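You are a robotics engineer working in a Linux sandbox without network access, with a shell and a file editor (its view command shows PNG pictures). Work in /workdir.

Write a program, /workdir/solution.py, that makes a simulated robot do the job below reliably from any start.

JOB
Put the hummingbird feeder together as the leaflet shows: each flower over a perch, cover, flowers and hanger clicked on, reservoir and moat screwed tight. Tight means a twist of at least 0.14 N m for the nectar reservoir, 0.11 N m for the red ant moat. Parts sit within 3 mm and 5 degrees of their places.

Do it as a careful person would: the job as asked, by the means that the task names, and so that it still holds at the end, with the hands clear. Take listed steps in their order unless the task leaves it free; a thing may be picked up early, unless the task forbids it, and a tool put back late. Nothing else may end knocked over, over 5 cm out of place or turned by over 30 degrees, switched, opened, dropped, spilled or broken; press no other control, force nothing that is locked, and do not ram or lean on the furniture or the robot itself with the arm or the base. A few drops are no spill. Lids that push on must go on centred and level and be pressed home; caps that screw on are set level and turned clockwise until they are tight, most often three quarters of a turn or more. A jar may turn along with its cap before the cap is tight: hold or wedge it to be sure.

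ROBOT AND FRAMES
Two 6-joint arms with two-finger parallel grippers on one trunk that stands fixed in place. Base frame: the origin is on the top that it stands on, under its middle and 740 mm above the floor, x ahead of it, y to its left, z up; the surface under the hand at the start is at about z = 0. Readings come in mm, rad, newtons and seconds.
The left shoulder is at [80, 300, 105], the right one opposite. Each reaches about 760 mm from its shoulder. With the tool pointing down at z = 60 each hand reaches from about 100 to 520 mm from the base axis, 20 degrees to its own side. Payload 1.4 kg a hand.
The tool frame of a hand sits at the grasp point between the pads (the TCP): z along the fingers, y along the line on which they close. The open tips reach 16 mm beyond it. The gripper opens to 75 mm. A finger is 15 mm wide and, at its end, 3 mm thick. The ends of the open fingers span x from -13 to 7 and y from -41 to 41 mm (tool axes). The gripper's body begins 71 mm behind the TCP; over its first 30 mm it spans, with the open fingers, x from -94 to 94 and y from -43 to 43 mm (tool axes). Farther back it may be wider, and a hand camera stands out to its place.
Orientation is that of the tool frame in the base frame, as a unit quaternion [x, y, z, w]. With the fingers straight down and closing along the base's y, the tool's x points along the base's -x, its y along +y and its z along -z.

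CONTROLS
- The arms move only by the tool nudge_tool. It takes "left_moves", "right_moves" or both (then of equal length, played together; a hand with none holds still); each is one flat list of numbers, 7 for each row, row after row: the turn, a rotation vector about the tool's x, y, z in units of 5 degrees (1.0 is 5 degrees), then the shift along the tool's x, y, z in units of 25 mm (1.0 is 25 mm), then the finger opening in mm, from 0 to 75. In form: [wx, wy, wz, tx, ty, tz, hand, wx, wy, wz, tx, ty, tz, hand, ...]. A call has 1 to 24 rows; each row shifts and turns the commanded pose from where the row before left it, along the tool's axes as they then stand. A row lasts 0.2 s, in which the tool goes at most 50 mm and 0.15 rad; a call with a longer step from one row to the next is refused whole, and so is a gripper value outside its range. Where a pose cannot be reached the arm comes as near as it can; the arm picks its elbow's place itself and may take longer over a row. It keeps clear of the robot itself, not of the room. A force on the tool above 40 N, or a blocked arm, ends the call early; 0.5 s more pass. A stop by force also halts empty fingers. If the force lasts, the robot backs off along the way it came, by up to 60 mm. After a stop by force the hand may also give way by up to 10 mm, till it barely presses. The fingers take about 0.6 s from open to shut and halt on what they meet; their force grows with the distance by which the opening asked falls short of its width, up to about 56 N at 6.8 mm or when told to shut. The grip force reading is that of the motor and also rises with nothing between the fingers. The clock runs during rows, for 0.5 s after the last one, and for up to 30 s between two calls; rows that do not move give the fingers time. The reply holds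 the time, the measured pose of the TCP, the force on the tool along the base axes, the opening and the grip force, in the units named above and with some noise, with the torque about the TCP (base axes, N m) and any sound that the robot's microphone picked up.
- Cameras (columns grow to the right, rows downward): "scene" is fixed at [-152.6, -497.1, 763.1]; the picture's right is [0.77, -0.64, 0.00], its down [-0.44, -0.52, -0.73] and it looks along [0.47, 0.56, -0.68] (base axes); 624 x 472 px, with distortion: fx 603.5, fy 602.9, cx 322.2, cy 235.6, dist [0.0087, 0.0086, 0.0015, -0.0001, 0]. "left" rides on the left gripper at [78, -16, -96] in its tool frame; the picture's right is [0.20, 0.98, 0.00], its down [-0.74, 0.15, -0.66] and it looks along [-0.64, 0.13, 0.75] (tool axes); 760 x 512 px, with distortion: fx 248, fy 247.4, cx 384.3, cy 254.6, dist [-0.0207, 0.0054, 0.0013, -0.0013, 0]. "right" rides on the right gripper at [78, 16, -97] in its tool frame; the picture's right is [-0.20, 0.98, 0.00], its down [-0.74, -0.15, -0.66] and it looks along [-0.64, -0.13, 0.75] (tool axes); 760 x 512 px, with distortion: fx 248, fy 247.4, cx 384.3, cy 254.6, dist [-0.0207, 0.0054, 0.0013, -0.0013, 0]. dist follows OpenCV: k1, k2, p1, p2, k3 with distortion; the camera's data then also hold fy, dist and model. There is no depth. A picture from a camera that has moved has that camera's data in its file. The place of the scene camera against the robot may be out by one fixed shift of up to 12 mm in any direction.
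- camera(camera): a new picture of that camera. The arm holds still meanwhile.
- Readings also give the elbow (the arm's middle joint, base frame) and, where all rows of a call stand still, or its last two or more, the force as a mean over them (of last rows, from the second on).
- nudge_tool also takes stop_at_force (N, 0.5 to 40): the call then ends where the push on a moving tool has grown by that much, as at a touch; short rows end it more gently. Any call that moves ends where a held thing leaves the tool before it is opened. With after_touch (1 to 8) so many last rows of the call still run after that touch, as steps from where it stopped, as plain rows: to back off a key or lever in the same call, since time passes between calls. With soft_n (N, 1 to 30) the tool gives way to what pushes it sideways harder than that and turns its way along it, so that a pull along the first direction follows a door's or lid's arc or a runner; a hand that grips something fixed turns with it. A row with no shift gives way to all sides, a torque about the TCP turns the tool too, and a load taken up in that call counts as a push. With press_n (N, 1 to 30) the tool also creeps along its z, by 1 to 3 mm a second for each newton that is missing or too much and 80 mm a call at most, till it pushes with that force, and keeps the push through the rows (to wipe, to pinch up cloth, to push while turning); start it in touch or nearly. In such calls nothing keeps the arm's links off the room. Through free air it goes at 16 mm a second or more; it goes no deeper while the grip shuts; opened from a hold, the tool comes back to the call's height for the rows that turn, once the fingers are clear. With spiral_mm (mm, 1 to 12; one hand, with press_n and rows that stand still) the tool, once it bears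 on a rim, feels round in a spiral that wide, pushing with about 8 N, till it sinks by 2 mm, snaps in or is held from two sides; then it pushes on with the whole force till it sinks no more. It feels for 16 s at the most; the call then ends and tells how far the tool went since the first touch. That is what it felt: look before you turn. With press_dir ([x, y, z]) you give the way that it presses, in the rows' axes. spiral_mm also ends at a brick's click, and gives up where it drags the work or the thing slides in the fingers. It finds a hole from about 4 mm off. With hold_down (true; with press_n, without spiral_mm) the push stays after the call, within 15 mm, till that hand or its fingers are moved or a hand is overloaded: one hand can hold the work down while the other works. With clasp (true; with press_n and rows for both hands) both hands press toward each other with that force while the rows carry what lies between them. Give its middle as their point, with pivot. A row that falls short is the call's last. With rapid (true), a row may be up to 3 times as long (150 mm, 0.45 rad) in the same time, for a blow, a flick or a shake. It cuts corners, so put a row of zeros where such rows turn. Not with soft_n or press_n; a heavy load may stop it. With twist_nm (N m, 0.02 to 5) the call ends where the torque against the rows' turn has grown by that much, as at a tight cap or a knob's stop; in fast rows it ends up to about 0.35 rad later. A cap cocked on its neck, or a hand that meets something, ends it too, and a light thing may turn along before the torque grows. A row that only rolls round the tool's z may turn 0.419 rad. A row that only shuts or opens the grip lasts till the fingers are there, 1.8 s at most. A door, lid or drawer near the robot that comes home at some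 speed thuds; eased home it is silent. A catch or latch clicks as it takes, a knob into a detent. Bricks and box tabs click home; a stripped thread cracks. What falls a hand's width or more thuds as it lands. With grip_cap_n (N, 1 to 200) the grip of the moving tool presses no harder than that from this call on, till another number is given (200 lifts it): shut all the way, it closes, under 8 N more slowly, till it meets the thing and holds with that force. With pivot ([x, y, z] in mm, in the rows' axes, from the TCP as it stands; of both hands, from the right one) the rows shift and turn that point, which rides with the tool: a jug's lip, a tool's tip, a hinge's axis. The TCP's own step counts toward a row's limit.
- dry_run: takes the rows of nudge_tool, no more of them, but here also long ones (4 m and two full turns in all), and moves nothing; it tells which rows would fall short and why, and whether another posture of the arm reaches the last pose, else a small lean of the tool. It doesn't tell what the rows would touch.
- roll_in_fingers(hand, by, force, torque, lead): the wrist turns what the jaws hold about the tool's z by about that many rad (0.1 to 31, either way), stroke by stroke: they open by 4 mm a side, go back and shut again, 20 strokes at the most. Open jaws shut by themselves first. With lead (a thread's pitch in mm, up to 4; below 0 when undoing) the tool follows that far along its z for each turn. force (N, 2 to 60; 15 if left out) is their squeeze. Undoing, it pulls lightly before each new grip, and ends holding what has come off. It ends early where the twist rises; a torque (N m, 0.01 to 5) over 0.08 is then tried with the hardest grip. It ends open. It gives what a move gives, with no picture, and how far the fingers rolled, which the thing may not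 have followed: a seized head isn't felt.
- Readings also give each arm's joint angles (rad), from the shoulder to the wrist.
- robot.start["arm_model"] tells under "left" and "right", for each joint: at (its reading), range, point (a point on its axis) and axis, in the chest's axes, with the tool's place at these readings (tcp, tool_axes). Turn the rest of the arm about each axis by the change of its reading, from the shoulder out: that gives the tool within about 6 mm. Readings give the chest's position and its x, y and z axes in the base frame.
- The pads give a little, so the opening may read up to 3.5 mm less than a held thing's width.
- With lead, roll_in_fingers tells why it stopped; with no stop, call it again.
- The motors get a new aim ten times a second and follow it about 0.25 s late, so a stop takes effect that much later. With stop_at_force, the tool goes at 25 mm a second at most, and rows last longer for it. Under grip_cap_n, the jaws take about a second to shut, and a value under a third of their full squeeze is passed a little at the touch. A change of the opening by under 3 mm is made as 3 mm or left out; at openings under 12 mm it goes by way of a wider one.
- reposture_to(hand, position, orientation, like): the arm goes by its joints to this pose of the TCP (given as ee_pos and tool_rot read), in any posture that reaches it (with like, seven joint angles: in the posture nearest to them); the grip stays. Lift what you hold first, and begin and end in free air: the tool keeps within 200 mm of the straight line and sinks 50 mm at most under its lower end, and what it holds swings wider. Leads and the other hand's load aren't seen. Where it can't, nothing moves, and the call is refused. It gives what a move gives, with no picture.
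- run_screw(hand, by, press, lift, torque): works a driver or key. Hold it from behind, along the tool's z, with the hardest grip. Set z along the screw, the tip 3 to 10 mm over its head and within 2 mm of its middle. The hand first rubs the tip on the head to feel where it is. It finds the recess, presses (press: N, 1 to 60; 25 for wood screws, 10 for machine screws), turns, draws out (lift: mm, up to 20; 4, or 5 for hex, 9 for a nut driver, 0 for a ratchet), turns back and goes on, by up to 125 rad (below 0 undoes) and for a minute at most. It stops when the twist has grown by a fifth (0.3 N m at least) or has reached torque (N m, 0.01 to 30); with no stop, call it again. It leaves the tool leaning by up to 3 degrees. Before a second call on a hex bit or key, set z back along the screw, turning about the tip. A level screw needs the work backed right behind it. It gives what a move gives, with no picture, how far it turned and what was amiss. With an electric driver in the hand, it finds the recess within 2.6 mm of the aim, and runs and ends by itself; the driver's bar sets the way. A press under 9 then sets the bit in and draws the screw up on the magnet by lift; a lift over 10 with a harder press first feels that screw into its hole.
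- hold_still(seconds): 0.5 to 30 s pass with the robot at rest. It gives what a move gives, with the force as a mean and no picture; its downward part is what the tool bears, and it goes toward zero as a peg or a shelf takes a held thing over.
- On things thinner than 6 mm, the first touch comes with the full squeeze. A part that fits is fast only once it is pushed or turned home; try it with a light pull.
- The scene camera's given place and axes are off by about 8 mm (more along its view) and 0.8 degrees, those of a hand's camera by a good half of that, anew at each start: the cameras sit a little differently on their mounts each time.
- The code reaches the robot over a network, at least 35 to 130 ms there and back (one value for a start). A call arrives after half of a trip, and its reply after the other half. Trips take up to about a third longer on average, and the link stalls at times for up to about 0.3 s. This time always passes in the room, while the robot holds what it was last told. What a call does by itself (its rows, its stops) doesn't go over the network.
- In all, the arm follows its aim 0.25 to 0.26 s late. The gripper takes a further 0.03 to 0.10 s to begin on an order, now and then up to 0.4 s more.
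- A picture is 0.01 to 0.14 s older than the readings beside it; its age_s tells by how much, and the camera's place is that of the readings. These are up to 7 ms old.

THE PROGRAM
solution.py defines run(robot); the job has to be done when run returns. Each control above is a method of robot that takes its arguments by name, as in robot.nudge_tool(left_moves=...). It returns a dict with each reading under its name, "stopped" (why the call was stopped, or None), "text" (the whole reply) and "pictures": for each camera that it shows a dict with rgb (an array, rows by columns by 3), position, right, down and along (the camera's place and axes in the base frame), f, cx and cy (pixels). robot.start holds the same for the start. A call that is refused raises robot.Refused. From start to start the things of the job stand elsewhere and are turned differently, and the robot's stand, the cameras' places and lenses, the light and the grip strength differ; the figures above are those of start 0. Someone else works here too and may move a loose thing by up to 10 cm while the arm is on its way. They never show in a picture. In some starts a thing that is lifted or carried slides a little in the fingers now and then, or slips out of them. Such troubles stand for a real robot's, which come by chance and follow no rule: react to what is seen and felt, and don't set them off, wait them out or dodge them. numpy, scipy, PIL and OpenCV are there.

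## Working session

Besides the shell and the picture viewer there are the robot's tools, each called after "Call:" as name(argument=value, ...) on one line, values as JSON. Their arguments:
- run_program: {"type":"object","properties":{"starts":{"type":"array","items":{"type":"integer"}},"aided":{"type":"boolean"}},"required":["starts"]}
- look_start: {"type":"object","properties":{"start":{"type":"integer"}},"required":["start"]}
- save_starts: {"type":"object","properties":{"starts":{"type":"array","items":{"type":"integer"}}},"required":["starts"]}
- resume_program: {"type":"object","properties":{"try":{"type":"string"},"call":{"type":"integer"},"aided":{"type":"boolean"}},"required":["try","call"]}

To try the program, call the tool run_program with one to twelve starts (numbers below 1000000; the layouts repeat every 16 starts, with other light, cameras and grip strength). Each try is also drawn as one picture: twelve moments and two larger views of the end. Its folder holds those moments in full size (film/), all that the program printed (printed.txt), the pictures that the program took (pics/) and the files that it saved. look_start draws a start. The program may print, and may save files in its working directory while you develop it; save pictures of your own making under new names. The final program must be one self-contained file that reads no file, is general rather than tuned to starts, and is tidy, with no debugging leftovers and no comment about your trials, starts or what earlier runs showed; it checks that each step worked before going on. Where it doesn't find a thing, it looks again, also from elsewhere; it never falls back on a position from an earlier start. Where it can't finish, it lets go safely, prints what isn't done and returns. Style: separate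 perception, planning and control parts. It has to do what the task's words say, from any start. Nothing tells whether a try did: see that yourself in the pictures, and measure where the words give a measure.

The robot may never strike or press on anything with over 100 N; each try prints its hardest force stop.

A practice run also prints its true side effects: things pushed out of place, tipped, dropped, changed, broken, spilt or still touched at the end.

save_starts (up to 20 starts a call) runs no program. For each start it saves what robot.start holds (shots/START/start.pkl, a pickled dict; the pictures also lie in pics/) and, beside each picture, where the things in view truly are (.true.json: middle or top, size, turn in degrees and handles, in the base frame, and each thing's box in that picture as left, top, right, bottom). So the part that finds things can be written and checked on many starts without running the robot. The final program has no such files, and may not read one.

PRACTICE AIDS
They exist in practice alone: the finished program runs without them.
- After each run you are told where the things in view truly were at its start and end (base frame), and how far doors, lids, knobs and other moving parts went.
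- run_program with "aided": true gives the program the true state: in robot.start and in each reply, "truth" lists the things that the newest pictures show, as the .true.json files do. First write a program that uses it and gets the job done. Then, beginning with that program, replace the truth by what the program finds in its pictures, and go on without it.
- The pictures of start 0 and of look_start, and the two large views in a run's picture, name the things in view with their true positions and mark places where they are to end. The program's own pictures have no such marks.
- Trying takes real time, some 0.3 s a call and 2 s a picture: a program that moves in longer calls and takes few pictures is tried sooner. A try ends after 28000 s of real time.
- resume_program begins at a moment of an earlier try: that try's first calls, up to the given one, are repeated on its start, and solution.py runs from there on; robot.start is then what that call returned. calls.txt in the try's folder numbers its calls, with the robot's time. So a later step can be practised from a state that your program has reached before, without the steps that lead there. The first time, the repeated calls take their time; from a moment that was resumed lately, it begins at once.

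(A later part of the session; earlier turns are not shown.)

```bash
cd /workdir; ls; wc -l src/*; cat dev/ed.py; cat dev/solution_harness.py; cat dev/harness.py; cat dev/limit.json; ls dev
```

```text
build
dev
lay.py
map.py
pics
runs
shots
solution.py
src
start0
    20 src/00_head.py
   205 src/10_geometry.py
    92 src/20_shapes.py
   140 src/30_kinematics.py
   157 src/40_edges.py
   255 src/45_search.py
   218 src/50_filter.py
   408 src/55_world.py
   198 src/60_room.py
   339 src/65_grasps.py
   228 src/70_control.py
   501 src/80_task.py
  2761 total
def sub(f,a,b,n=1):
    f='/workdir/'+f if '/' in f else __import__('glob').glob(f'/workdir/src/{f}*')[0]
    s=open(f).read();assert s.count(a)>=1,(f,a);assert n!=1 or s.count(a)==1,('ambiguous',f,a);open(f,'w').write(s.replace(a,b))
def block(f,a,b,new):
    """replaces from the text a up to (not including) the text b"""
    f='/workdir/'+f if '/' in f else __import__('glob').glob(f'/workdir/src/{f}*')[0]
    s=open(f).read();i=s.index(a);j=s.index(b,i+1) if b else len(s);open(f,'w').write(s[:i]+new+s[j:])
import sys;sys.path.insert(0,'/workdir/dev')
from harness import run
"""dev wrapper: tape, log, checkpoints, resume"""
import sys,os,shutil,pickle,time,glob,traceback,json,collections,io
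os.environ['OMP_NUM_THREADS']='1'
sys.path[:0]=['/workdir/build','/workdir/dev']
import core
from core import *
np.set_printoptions(suppress=True,precision=1,linewidth=200)
NAMES={'feeder basin':BASIN,'white baffle ring':BAFFLE,'green perch':PERCH,'feeder cover':COVER,'yellow flower port':FLOWER,'nectar reservoir':RESERVOIR,'red ant moat':MOAT,'hanger':HANGER,'drying block':BLOCK,'leaflet':LEAFLET}
KINDS={k.name:k for k in NAMES.values()}
class P(pickle.Pickler):
    def persistent_id(s,o):
        if isinstance(o,Kind): return ('kind',o.name)
        if isinstance(o,Step): return ('step',o.kind.name)
        if isinstance(o,Proxy): return ('robot',0)
class U(pickle.Unpickler):
    robot=None
    def persistent_load(s,p): return KINDS[p[1]] if p[0]=='kind' else next(t for t in STEPS if t.kind.name==p[1]) if p[0]=='step' else s.robot
def load_job(path,robot):
    u=U(open(path,'rb'));u.robot=robot;return u.load()
class Proxy:
    def __init__(s,robot,n=0,record=True):
        s.r=robot;s.Refused=robot.Refused;s.n=n;s.truth={};s.start=s.keep(robot.start,True);s.clock=robot.start.get('clock',0);s.pics=0
        s.f=open('tape.pkl','wb') if record else None;s.put('start',{},s.start)
    def keep(s,d,pics):
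        d={k:d[k] for k in d.keys() if k!='pictures' or pics}
        if pics: d['pictures']={c:dict(p) for c,p in dict(d['pictures']).items()}
        s.last=d
        return d
    def put(s,name,kw,d):
        if s.f: pickle.dump((name,kw,d,s.n),s.f);s.f.flush()
    def __getattr__(s,name):
        def call(**kw):
            d=s.keep(getattr(s.r,name)(**kw),name=='camera');s.n+=1;s.clock=d.get('clock',s.clock);s.put(name,kw,d);s.pics+=name=='camera'
            if name=='nudge_tool':
                side='left' if 'left_moves' in kw else 'right';rows=np.reshape(kw[side+'_moves'],(-1,7))
                log(f"  . {side[0]} {len(rows)}r F{np.array(d[side+'_wrist_force'])} Tz{d[side+'_wrist_torque'][2]:.2f} w{d[side+'_grip_width']:.1f} z{d[side+'_ee_pos'][2]:.1f}"+(f" STOP {d['stopped']}" if d['stopped'] else '')+(f" HEARD {d['heard']}" if d.get('heard') else ''))
            return d
        return call
G=dict(log=None,proxy=None,depth=0,hook=None)
def log(text):
    G['log'].write(f"{G['proxy'].n:4d} {G['proxy'].clock:6.0f} "+' '*G['depth']+text+'\n');G['log'].flush()
def short(a):
    if isinstance(a,Body): return f'{a.kind.name}@{a.middle.round()}'
    if isinstance(a,Step): return a.kind.name
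    if isinstance(a,Kind): return a.name
    if isinstance(a,Move): return f'[{a.side} tilt{np.arccos(-a.tool[2,2])/DEG:.0f} at{a.tool[:3,3].round()} c{a.cost:.1f} b{[b.kind.name for b in a.blockers]} g{a.goal}]'
    if isinstance(a,(str,bool,int)): return str(a)
    if isinstance(a,(float,np.floating,np.bool_)): return f'{a:.2f}'
    return ''
def report(w,truth):
    out=[];T=[(NAMES.get(t['name']),t) for t in truth or []]
    def err(b):
        c=[(norm(np.array(t['centre'])-b.middle),i) for i,(k,t) in enumerate(T) if k is b.kind]
        return b.middle-T[min(c)[1]][1]['centre'] if c and min(c)[0]<60 else None
    ref=err(w.feeder) if w.feeder in w.bodies else None
    for b in w.bodies:
        tag=('H' if isinstance(b.parent,ArmModel) else 'F' if b.parent or b is w.feeder else '')
        if not(b.seen or b.absent or tag=='H' or b.unsettled or not b.confirmed): continue
        e=err(b);s=b.kind.name[:3]+tag+('' if b.seen else '!' if b.absent else '-')+('' if b.confirmed else '?')+('~' if b.unsettled else '')
        if e is not None and b.kind is not LEAFLET:
            if tag and ref is not None and b is not w.feeder:
                if tag=='H' or b.unsettled: s+=str(e-ref).replace('  ',' ')
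            else: s+=str(e).replace('  ',' ') if tag else f'{norm(e):.0f}'
        out.append(s)
    return ' '.join(out)
def instrument():
    def wrap_(cls,name,result=False):
        f=getattr(cls,name)
        def g(self,*a,**kw):
            if not result: log(f"{name}({' '.join(filter(None,map(short,a)))})")
            G['depth']+=1;t=time.process_time()
            try: r=f(self,*a,**kw)
            except Setback as e:
                if not getattr(e,'told',0): e.told=1;log(f'SETBACK {e}')
                raise
            finally: G['depth']-=1
            if result: log(f"{name}({' '.join(filter(None,map(short,a)))}) -> {short(r)} {time.process_time()-t:.1f}s")
            return r
        setattr(cls,name,g)
    for cls,names in((Scout,'survey make_out search look_at_part'),(Handler,'let_go approach take set_down stow'),(Job,'put_on press press_again screw')):
        for n in names.split():
            if hasattr(cls,n): wrap_(cls,n)
    for cls,names in((Router,'pick place'),(Arm,'lower close travel'),(Job,'examine')):
        for n in names.split(): wrap_(cls,n,True)
    look=Rig.look;observe=World.observe
    def ob(w,picture):
        px=G['proxy']
        if px and px.f and px.n:
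            os.makedirs('ws',exist_ok=True)
            with open(f'ws/{px.n}.pkl','wb') as f: P(f).dump(w)
        observe(w,picture)
    World.observe=ob
    def g(rig,cam):
        t=time.process_time();look(rig,cam);log(f"LOOK {cam} {time.process_time()-t:.1f}s "+report(rig.world,G['proxy'].last.get('truth')))
        if G['hook']: G['hook'](rig,cam)
    Rig.look=g
    persist=Job.persist
    def p(job,action,*a,**kw):
        def act(*a):
            n=G['proxy'].n
            if G['proxy'].f:
                os.makedirs('ck',exist_ok=True)
                with open(f"ck/{n}_{G['proxy'].clock:.1f}.pkl",'wb') as f: P(f).dump(job)
            log(f"== CK {action.__name__} {' '.join(map(short,a))}");return action(*a)
        return persist(job,act,*a,**kw)
    Job.persist=p
def run(robot):
    t0=time.time();shutil.copy('/workdir/build/core.py','core_used.py');G['log']=open('log.txt','w');instrument()
    clock=robot.start['clock']
    if clock>0:
        c=json.load(open('/workdir/dev/resume.json'));path,=glob.glob(f"/workdir/runs/{c['try']}*/ck/{c['call']}_*.pkl")
        px=G['proxy']=Proxy(robot,c['call']);job=load_job(path,px);job.rig.reply=px.start
    else:
        px=G['proxy']=Proxy(robot);job=Job(px);log('START '+report(job.world,robot.start.get('truth')))
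    limit=json.load(open('/workdir/dev/limit.json')) if os.path.exists('/workdir/dev/limit.json') else {}
    class Enough(BaseException): pass
    buf=io.StringIO();out=sys.stdout;count=[0]
    def pr(*a):
        text=' '.join(map(str,a));log('PRINT '+text);buf.write(f'[{px.n}] '+text.replace('Trying again: ','')+' ')
        count[0]+='Trying' in text
        if count[0]>=limit.get('setbacks',99): raise Enough
    core.print=pr
    adv=Job.advance;rounds=collections.Counter()
    def a(job,step):
        rounds[step]+=1
        if step.kind.name==limit.get('until') or rounds[step]>2*step.kind.count+6+(step.kind is PERCH)*5: raise Enough
        return adv(job,step)
    Job.advance=a
    try: job.run()
    except Enough: buf.write('ENOUGH')
    except Exception: log(traceback.format_exc());buf.write(traceback.format_exc()[-500:])
    print(buf.getvalue()[-900:]);print(f'calls {px.n} pics {px.pics} clock {px.clock:.0f} real {time.time()-t0:.0f} cpu {time.process_time():.0f}')
{"setbacks":4}
__pycache__
ba.py
base0.py
build.py
calib.py
data.py
ed.py
eng.py
errm.py
fitfing.py
harness.py
kin0.py
lg.sh
lib1.py
lib2.py
limit.json
mock.py
post.py
prof.py
replay.py
shapes.py
sheet.py
show.py
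solution_harness.py
tape.py
```

```bash
cd /workdir; cat src/00_head.py src/10_geometry.py src/20_shapes.py src/30_kinematics.py
```

```text
"""Assemble the hummingbird feeder with two arms.

Parts of the program, in this order:
  models      geometry, the shapes of the parts, the kinematics of the arms
  perception  colour search, edge fitting, and a filter that keeps parts and arms calibrated
  planning    collision checks, grasps and regrasps, paths, viewpoints, the work spot
  control     joint-space motion, gripping, lowering, pressing, turning
  task        the steps of the leaflet, each with its check and its recovery

Lengths are in mm, forces in N, torques in N m, angles in rad unless a name says degrees.
"""
from dataclasses import dataclass, field
from functools import cached_property, lru_cache

import cv2
import numpy as np
from scipy.sparse.csgraph import dijkstra
from scipy.spatial import ConvexHull, cKDTree
from scipy.spatial.distance import cdist
from scipy.spatial.transform import Rotation
# ======================================================================================
# Models: geometry
# ======================================================================================

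DEG = np.pi / 180
X, Y, Z = 0, 1, 2
UP = np.array([0.0, 0.0, 1.0])


def norm(v):
    return np.linalg.norm(v, axis=-1)


def wrap(angle, period=2 * np.pi):
    return (angle + period / 2) % period - period / 2


def shift(offset):
    """Translation(s) as 4x4 pose(s)."""
    offset = np.asarray(offset, float)
    pose = np.tile(np.eye(4), offset.shape[:-1] + (1, 1))
    pose[..., :offset.shape[-1], 3] = offset
    return pose


def spin(angle, axis=Z):
    """Rotation(s) about a coordinate axis as 4x4 pose(s)."""
    pose = np.tile(np.eye(4), np.shape(angle) + (1, 1))
    i, j = (axis + 1) % 3, (axis + 2) % 3
    pose[..., i, i] = pose[..., j, j] = np.cos(angle)
    pose[..., j, i] = np.sin(angle)
    pose[..., i, j] = -pose[..., j, i]
    return pose


def raised(pose, height):
    return shift(np.multiply.outer(height, UP)) @ pose


def turned(pose, angle, centre):
    """The pose turned about the vertical through a point."""
    return shift(centre) @ spin(angle) @ shift(-centre) @ pose


def inverse(pose):
    result = np.zeros_like(pose)
    result[..., :3, :3] = np.swapaxes(pose[..., :3, :3], -1, -2)
    result[..., :3, 3] = -(result[..., :3, :3] @ pose[..., :3, 3:])[..., 0]
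    result[..., 3, 3] = 1
    return result


def apply(pose, points):
    """Points (n, 3) or one point carried by one pose or by a stack of poses."""
    points = np.asarray(points, float)
    moved = points @ np.swapaxes(pose[..., :3, :3], -1, -2)
    return moved + (pose[..., None, :3, 3] if points.ndim > 1 else pose[..., :3, 3])


def from_twist(twist):
    """Pose of a twist: rotation vector, then translation."""
    pose = shift(twist[3:])
    pose[:3, :3] = cv2.Rodrigues(np.array(twist[:3], float))[0]
    return pose


def to_twist(pose):
    return np.r_[Rotation.from_matrix(pose[:3, :3]).as_rotvec(), pose[:3, 3]]


def adjoint(pose):
    """Matrix that carries a twist from the pose's own frame into the outer one."""
    rotation, result = pose[:3, :3], np.zeros((6, 6))
    result[:3, :3] = result[3:, 3:] = rotation
    result[3:, :3] = np.cross(pose[:3, 3], rotation.T).T
    return result


def between(start, end, share):
    return start @ from_twist(to_twist(inverse(start) @ end) * share)


def alike(a, b, distance, angle):
    """Whether two poses differ by less than a distance and an angle."""
    twist = to_twist(inverse(a) @ b)
    return norm(twist[3:]) < distance and norm(twist[:3]) < angle


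def heading(rotation):
    """Angle of the turn about the vertical that comes nearest to a rotation."""
    return np.arctan2(rotation[..., 1, 0] - rotation[..., 0, 1], rotation[..., 0, 0] + rotation[..., 1, 1])


def angle_between(a, b):
    return np.arccos(np.clip((a * b).sum(-1) / (norm(a) * norm(b)), -1, 1))


def tool_down(yaw, pitch):
    """Tool orientation: fingers down, swung forward by pitch, facing along yaw."""
    return spin(yaw) @ spin(np.pi - np.asarray(pitch), Y)


def lattice(*axes):
    """All combinations of the values on the axes, one per row."""
    return np.stack(np.meshgrid(*axes, indexing="ij"), -1).reshape(-1, len(axes)).astype(float)


def circle(count, radius=1.0):
    angles = np.arange(count) * 2 * np.pi / count
    return np.c_[np.cos(angles), np.sin(angles)] * np.reshape(radius, (-1, 1))


def loft(rings):
    """Closed surface (vertices, triangles) over rings that run counter-clockwise."""
    rings = np.asarray(rings, float)
    count, size = rings.shape[:2]
    vertices = np.vstack([rings.reshape(-1, 3), rings[0].mean(0), rings[-1].mean(0)])
    i = np.arange(size)
    j, last = (i + 1) % size, (count - 1) * size
    faces = [np.c_[np.full(size, count * size), j, i], np.c_[np.full(size, count * size + 1), last + i, last + j]]
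    for low in range(0, last, size):
        faces += [np.c_[i, j, size + j] + low, np.c_[i, size + j, size + i] + low]
    return vertices, np.vstack(faces)


def level(outline, z):
    return np.c_[outline, np.full(len(outline), z)]


def lathe(profile, sides):
    """Body of revolution about z from (radius, z) pairs."""
    return loft([level(circle(sides, radius * (1 + (np.pi / sides) ** 2 / 3)), z) for radius, z in profile])


def box(xs, ys, zs):
    outline = [(xs[0], ys[0]), (xs[1], ys[0]), (xs[1], ys[1]), (xs[0], ys[1])]
    return loft([level(outline, z) for z in zs])


def wire(path, radius, sides=12):
    """Round wire along a path of (x, z) points."""
    path = np.insert(np.array(path, float), Y, 0, axis=1)
    tangents, across = np.gradient(path, axis=0), np.array([0, 1.0, 0])
    normals = np.cross(across, tangents / norm(tangents)[:, None])
    return loft([point + circle(sides, radius) @ [normal, across] for point, normal in zip(path, normals)])


def placed(pose, piece):
    vertices, faces = piece
    return apply(pose, vertices), faces if np.linalg.det(pose) > 0 else faces[:, ::-1]


class Shape:
    """Triangle mesh made of closed pieces, for drawing outlines and measuring distances."""

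    def __init__(self, pieces, grain=1.5):
        starts = np.cumsum([0] + [len(vertices) for vertices, _ in pieces])
        self.vertices = np.vstack([vertices for vertices, _ in pieces])
        self.faces = np.vstack([faces + start for (_, faces), start in zip(pieces, starts)])
        a, b, c = self.vertices[self.faces].transpose(1, 0, 2)
        self.normals = np.cross(b - a, c - a)
        self.normals /= norm(self.normals)[:, None] + 1e-12
        self.offsets = (self.normals * a).sum(1)
        halves = np.vstack([self.faces[:, pair] for pair in ([0, 1], [1, 2], [2, 0])])
        order = np.lexsort((halves[:, 0] > halves[:, 1], halves.max(1), halves.min(1)))
        sides = (order % len(self.faces)).reshape(-1, 2)
        bend = (self.normals[sides[:, 0]] * self.normals[sides[:, 1]]).sum(1)
        bent = bend < 0.99999
        self.edges, self.edge_faces, self.creases = halves[order][::2][bent], sides[bent], bend[bent] < 0.72
        self.low, self.high = self.vertices.min(0), self.vertices.max(0)
        self.middle = (self.low + self.high) / 2
        self.radius = norm(self.vertices - self.middle).max()
        self.grain = grain

    def facing(self, eye):
        return self.normals @ eye > self.offsets

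    @lru_cache(maxsize=None)
    def samples(self, spacing):
        """Points all over the surface, about one for each cube of that size."""
        corners = self.vertices[self.faces]
        counts = np.ceil(norm(corners - np.roll(corners, 1, 1)).max(1) * 1.5 / spacing).astype(int)
        points = [self.vertices]
        for count in np.unique(counts):
            grid = lattice(np.arange(count + 1), np.arange(count + 1))
            weights = np.c_[grid, count - grid.sum(1)][grid.sum(1) <= count] / count
            points.append((weights @ corners[counts == count]).reshape(-1, 3))
        points = np.vstack(points)
        cells = np.floor((points - self.low) / spacing) @ [1, 1 << 12, 1 << 24]
        return points[np.unique(cells, return_index=True)[1]]

    @cached_property
    def tree(self):
        return cKDTree(self.samples(self.grain), compact_nodes=False, balanced_tree=False)

    def gaps(self, points, radii, limit):
        """Distances of spheres (in the shape's frame) from the surface, up to a limit."""
        radii = np.broadcast_to(radii, points.shape[:-1])
        result = np.full(radii.shape, float(limit))
        near = norm(points - np.clip(points, self.low, self.high)) < radii + limit
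        for chosen in (near & (radii <= 8), near & (radii > 8)):
            if chosen.any():
                found = self.tree.query(points[chosen], eps=0.05, distance_upper_bound=radii[chosen].max() + limit)[0]
                result[chosen] = np.minimum(found - radii[chosen], limit)
        return result
# ======================================================================================
# Models: the parts and the other things on the table
# ======================================================================================

QUARTER = np.pi / 2
PEG_RADIUS, SPIGOT_RADIUS = 84.0, 48.5


@dataclass(frozen=True, eq=False)
class Kind:
    """A kind of thing. Its z axis points up in the finished feeder, from its foot."""
    name: str
    count: int
    shape: Shape
    colours: tuple  # from the foot up, changing at the heights in `bands`
    period: float   # the turn about z that leaves it looking the same; 0 if it is round
    tilts: tuple    # turns about x at which it rests on a table, the usual one first
    bands: tuple = ()

    def colour_at(self, points):
        return np.array(self.colours)[np.searchsorted(self.bands, points[:, Z])]

    @cached_property
    def rests(self):
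        """Its poses on the table, with its middle over the origin."""
        poses = [spin(tilt * DEG, X) @ shift(-self.shape.middle) for tilt in self.tilts]
        return [raised(pose, -apply(pose, self.shape.vertices)[:, Z].min()) for pose in poses]

    def period_at(self, rest):
        """The turn about the vertical that leaves it looking the same in that resting pose."""
        return self.period if abs(rest[Z, Z]) > 0.999 else 2 * np.pi


def fourfold(*pieces):
    return [placed(spin(k * QUARTER), piece) for k in range(4) for piece in pieces]


def basin_shape():
    return Shape([lathe([(67, 0), (67.1, 26), (64, 26), (63.6, 4.6)], 64), lathe([(5, 4.6), (5, 19.6)], 16)]
                 + fourfold(box((65, 92.2), (-8.5, 8.5), (0, 4.4)),
                            box((PEG_RADIUS - 3.4, PEG_RADIUS + 3.4), (-3.4, 3.4), (4.4, 20.8))))


def cover_shape():
    spigot = lathe([(3.7, 11.2), (3.7, 20.8), (3, 22), (1.7, 22), (1.7, 22.1)], 12)
    return Shape([lathe([(71, 0), (71, 11.2), (18.8, 11.2), (18.8, 29), (14.2, 29), (14.2, 1)], 64)]
                 + fourfold(placed(shift([SPIGOT_RADIUS]), spigot)))


def perch_shape():
    wall = circle(24)
    hole = 3.7 * wall / abs(wall).max(1)[:, None]
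    bar = lathe([(1.4, -21.4), (2.45, -20.3), (2.8, -18.8), (2.8, 18.8), (2.45, 20.3), (1.4, 21.4)], 12)
    return Shape([loft([level(7.8 * wall, 0), level(7.8 * wall, 19), level(hole, 19), level(hole, 1)]),
                  placed(raised(spin(QUARTER, Y), 3.8), lathe([(2.8, 6), (2.8, 31.7)], 12)),
                  placed(shift([31.7, 0, 3.4]) @ spin(QUARTER, X), bar)], grain=1)


def hanger_shape():
    arc = np.linspace(-0.72, 3.57, 18)
    hook = np.vstack([[0, 19], [0, 25.5], [0.8, 28.3], np.c_[13.9 * np.cos(arc), 46 + 13.9 * np.sin(arc)]])
    return Shape([lathe([(14, 0), (14, 2.8), (8.4, 2.8), (8.4, 18), (6.6, 20.5)], 24), wire(hook, 2.2)], grain=1)


def leaflet_shape():
    return Shape([placed(spin(LEAFLET_LEAN, Y), box((0, 3), (-210, 210), (1.5, LEAFLET_LENGTH))),
                  box((4, 193), (-210, 210), (0, 2))], grain=6)


LEAFLET_LEAN, LEAFLET_LENGTH = 30 * DEG, 306
RED, PINK, YELLOW, GREEN, WHITE, BLACK, TAN, CREAM = range(8)

BASIN = Kind("basin", 1, basin_shape(), (RED,), QUARTER, (0,))
BAFFLE = Kind("baffle", 1, Shape([lathe([(38.1, 0), (38.1, 2.6), (10.4, 2.6), (10.4, 18), (5.3, 18), (5.3, 1)],
                                        40)]), (WHITE,), 0, (0,))
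COVER = Kind("cover", 1, cover_shape(), (RED,), QUARTER, (0,))
PERCH = Kind("perch", 4, perch_shape(), (GREEN,), 2 * np.pi, (0,))
FLOWER = Kind("flower", 4, Shape([lathe([(8.6, 0), (8.6, 14.8), (13.35, 14.8), (13.35, 22), (3.7, 22), (3.7, 22.1)],
                                        24)], grain=1), (YELLOW,), 0, (0,))
RESERVOIR = Kind("reservoir", 1, Shape([lathe([
    (13.85, 0), (13.85, 16.5), (17.3, 17), (17.5, 21.5), (29, 46.2), (29, 120.7), (24.5, 127.7), (18.7, 132.3),
    (18.7, 134.8), (3.7, 135), (3.7, 148.3)], 32)]), (RED, PINK, RED), 0, (90,), bands=(18, 132))
MOAT = Kind("moat", 1, Shape([lathe([(24.4, 0), (24.4, 26.1), (21.4, 26.1), (21.4, 4.4), (9, 4.4), (9, 28.2),
                                     (3.85, 28.2), (3.85, 39.5)], 32)]), (RED,), 0, (0,))
HANGER = Kind("hanger", 1, hanger_shape(), (BLACK,), 2 * np.pi, (101, -101))
BLOCK = Kind("drying block", 1, Shape([box((-40, 40), (-40, 40), (0, 6.9)),
                                       lathe([(30, 6.9), (30, 26), (14.8, 26), (14.8, 6.9)], 32)]),
             (TAN,), QUARTER, (0,))
LEAFLET = Kind("leaflet", 1, leaflet_shape(), (CREAM,), 2 * np.pi, (0,))

PARTS = (BASIN, BAFFLE, COVER, PERCH, FLOWER, RESERVOIR, MOAT, HANGER)
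SMALL_THINGS = PARTS + (BLOCK,)
# ======================================================================================
# Models: the arms
# ======================================================================================

SIDES = {"left": 1, "right": -1}
JOINT_AXES = (Z, Y, Y, Y, X, Z)
JOINT_PLACES = np.array([[0, 0, 105], [20, 0, 0], [0, 0, 264], [-60, 0, 245], [0, 0, 74], [0, 0, 0]], float)
TOOL_PLACE = np.array([44, 0, 166.3])
JOINT_LOW = np.array([-2.58, -1.535, 0.035, -1.535, -1.535, -2.059])
JOINT_HIGH = np.array([2.58, 2.059, 3.054, 1.535, 1.535, 2.059])
LINK_WEIGHTS = 9.81 * np.array([0, 1.47, 0.98, 0.47, 0.4, 0.6])
LINK_CENTRES = np.array([[0, 0, 0], [0, 0, 132], [-30, 0, 122], [0, 0, 37], [0, 0, 15], [0, 0, 70]], float)


def nominal_base(side):
    return shift([60, 300 * SIDES[side], 0])


def link_frames(q):
    """Frames of the six links and of the tool, relative to the arm's base: (..., 7, 4, 4)."""
    frames, frame = [], np.eye(4)
    for joint, axis in enumerate(JOINT_AXES):
        frame = frame @ shift(JOINT_PLACES[joint]) @ spin(q[..., joint], axis)
        frames.append(frame)
    return np.stack(frames + [frame @ shift(TOOL_PLACE)], -3)


def forward(q):
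    return link_frames(q)[..., 6, :, :]


def backward(tool):
    """Joint angles for tool pose(s) relative to the arm's base; NaN where out of reach."""
    x, y, z = np.moveaxis(apply(tool, -TOOL_PLACE) - JOINT_PLACES[0], -1, 0)
    pan = np.arctan2(y, x)
    hand = spin(-pan) @ tool
    tilt = (np.arctan2(hand[..., 0, 2], hand[..., 2, 2]) + 1) % (2 * np.pi) - 1
    out = np.hypot(x, y) - JOINT_PLACES[1, X] - JOINT_PLACES[4, Z] * np.sin(tilt)
    z = z - JOINT_PLACES[4, Z] * np.cos(tilt)
    upper, fore = norm(JOINT_PLACES[2:4])
    cosine = (out ** 2 + z ** 2 - upper ** 2 - fore ** 2) / (2 * upper * fore)
    bend = np.arccos(np.where(abs(cosine) < 0.985, cosine, np.nan))
    shoulder = np.arctan2(out, z) - np.arctan2(fore * np.sin(bend), upper + fore * cosine)
    elbow = bend + np.arctan2(-JOINT_PLACES[3, X], JOINT_PLACES[3, Z])
    return np.stack([pan, shoulder, elbow, tilt - shoulder - elbow, -np.arcsin(np.clip(hand[..., 1, 2], -1, 1)),
                     np.arctan2(hand[..., 1, 0], hand[..., 1, 1])], -1)


def joint_twists(frames):
    """Twist of each joint (6 x 6, one column a joint) in the frame that the frames are given in."""
    axes = frames[np.arange(6), :3, JOINT_AXES]
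    return np.c_[axes, np.cross(frames[:6, :3, 3], axes)].T


def joint_torques(frames, point, force):
    """Torques that a force at a point puts on the joints."""
    return joint_twists(frames).T @ np.r_[np.cross(point, force), force] / 1000


def gravity_torques(q):
    frames = link_frames(q)
    centres = np.einsum("lij,lj->li", frames[:6, :3, :3], LINK_CENTRES) + frames[:6, :3, 3]
    wrenches = np.c_[np.cross(UP, centres), np.tile(-UP, (6, 1))] * LINK_WEIGHTS[:, None]
    return np.triu(joint_twists(frames).T @ wrenches.T).sum(1) / 1000


def read_joints(side, reply):
    """Motor angles from a reply, sharpened with the finer reading of the tool's position."""
    angles, sign = reply[side + "_joint angles"], -SIDES[side]
    q = np.array([sign * angles[0], angles[1], angles[3], angles[4], sign * (angles[5] - np.pi / 2), sign * angles[6]])
    frames = nominal_base(side) @ link_frames(q)
    tip, twists = frames[6, :3, 3], joint_twists(frames)
    lever = twists[3:] + np.cross(twists[:3].T, tip).T
    return q + lever.T @ np.linalg.solve(lever @ lever.T + 1e5 * np.eye(3), reply[side + "_ee_pos"] - tip)


CAMERA_PLACE = np.array([78.2, -16.4, -96.4])
# Cross-sections of a finger from its root to its tip: z and x of its front and of its back,
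# then how far its inner front, outer front and outer back edges lie outside the pad.
FINGER_TIP = [(-12.1, 7, -13.7, -26.9, 0, 7.2, 6.7), (7.2, 7, 6.5, -12.8, 0, 3.8, 3.2), (15, 7, 16, -3.3, 0, 2.3, 2.3)]
FINGER_ROOTS = {
    -1: [(-62.3, -40, -63.2, -94, 4, 23.7, 24), (-61.9, 7, -58.2, -75, 4.8, 24.4, 24),
         (-54.2, 7, -54.3, -45, 2.6, 24.5, 22)],
    1: [(-73, 7, -70, -75, 4, 25, 24), (-65, 7, -58, -75, 4, 22.8, 24), (-48.3, 7, -53.3, -55.8, 2.6, 22.6, 22)]}


def mirror(sign):
    """The right hand is the left one mirrored along the tool's y."""
    return np.diag([1.0, sign, 1, 1])


@lru_cache(maxsize=64)
def hand_shapes(side, width):
    """The fingers and the gripper's body in the tool frame."""
    pad = width / 2
    fingers = [placed(mirror(sign * SIDES[side]), loft([
        [(xb, pad, zb), (xf, pad + inner, zf), (xf, pad + outer, zf), (xb, pad + back, zb)]
        for zf, xf, zb, xb, inner, outer, back in root + FINGER_TIP])) for sign, root in FINGER_ROOTS.items()]
    body = [box((-94, -5), (-46, 46), (-100, -71)), box((-25, 9), (pad - 34, pad + 27), (-85, -65))]
    return Shape(fingers), Shape([placed(mirror(SIDES[side]), piece) for piece in body])


def beads(start, end, count, radius):
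    """A row of spheres, each as x, y, z and radius."""
    return np.c_[np.linspace(start, end, count), np.full(count, radius)]


LINK_SPHERES = {
    0: np.vstack([beads((0, 0, -70), (0, 0, -35), 2, 42), beads((20, -12, 0), (20, 12, 0), 2, 42)]),
    1: np.vstack([beads((0, 0, 45), (0, 0, 220), 6, 36), beads((0, -14, 264), (0, 14, 264), 2, 44)]),
    2: np.vstack([beads((-30, 0, 20), (-60, 0, 55), 2, 46), beads((-60, 0, 95), (-60, 0, 215), 5, 35),
                  beads((-60, -12, 245), (-60, 12, 245), 2, 38)]),
    3: np.vstack([beads((-10, 0, 38), (0, 0, 74), 2, 38), beads((-58, 0, 74), (-30, 0, 74), 2, 39)]),
    5: beads((0, 0, 25), (0, 0, 55), 2, 35)}
POLE_SPHERES = np.vstack([beads((0, 0, 18), (0, 0, 18), 1, 50), beads((0, 0, 60), (0, 0, 60), 1, 36),
                          beads((-13, 0, 95), (-165, 0, 547), 14, 26), beads((-160, 0, 590), (-115, 0, 650), 2, 60)])
BASE_SPHERES = len(LINK_SPHERES[0])
UPPER_SPHERES = BASE_SPHERES + len(LINK_SPHERES[1])
FINGER_SPHERES = 66
PLATE = Shape([box((-36, 36), (-100, 100), (0, 4))])


@lru_cache(maxsize=256)
def hand_spheres(side, width):
    """Spheres that cover the hand in the tool frame: the fingers first, from their tips back."""
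    finger = np.vstack([beads((-1, 1.3, 13.5), (4.5, 1.3, 13.5), 3, 2.4), beads((-8, 1.8, 7), (4.2, 1.8, 7), 4, 2.8),
                        beads((-14, 2.4, 0), (3.6, 2.4, 0), 5, 3.4), beads((-19, 3.2, -7.5), (3, 3.2, -7.5), 5, 4.2),
                        beads((-24, 4.6, -16), (2, 4.6, -16), 4, 5.8), beads((-30, 7.2, -27), (0, 7.2, -27), 4, 8),
                        beads((-38, 10.5, -40), (-2, 10.5, -40), 3, 11), beads((-82, 13, -59), (-4, 13, -57), 5, 14)])
    finger[:, Y] += width / 2
    body = np.vstack([np.c_[lattice(np.linspace(-76, -12, 3), np.linspace(-28, 28, 3), [-86]), np.full(9, 21)],
                      beads((12, -8, -104), (58, -14, -104), 4, 9), beads((81, -16, -101), (81, -16, -101), 1, 19)])
    fingers = np.stack([finger, finger * [1, -1, 1, 1]], 1).reshape(-1, 4)
    return np.vstack([fingers, body * [1, SIDES[side], 1, 1]])


def link_spheres(frames):
    """Centres (..., n, 3) and radii of the spheres that cover the links."""
    return (np.concatenate([apply(frames[..., link, :, :], spheres[:, :3]) for link, spheres in LINK_SPHERES.items()], -2),
            np.concatenate([spheres[:, 3] for spheres in LINK_SPHERES.values()]))
```

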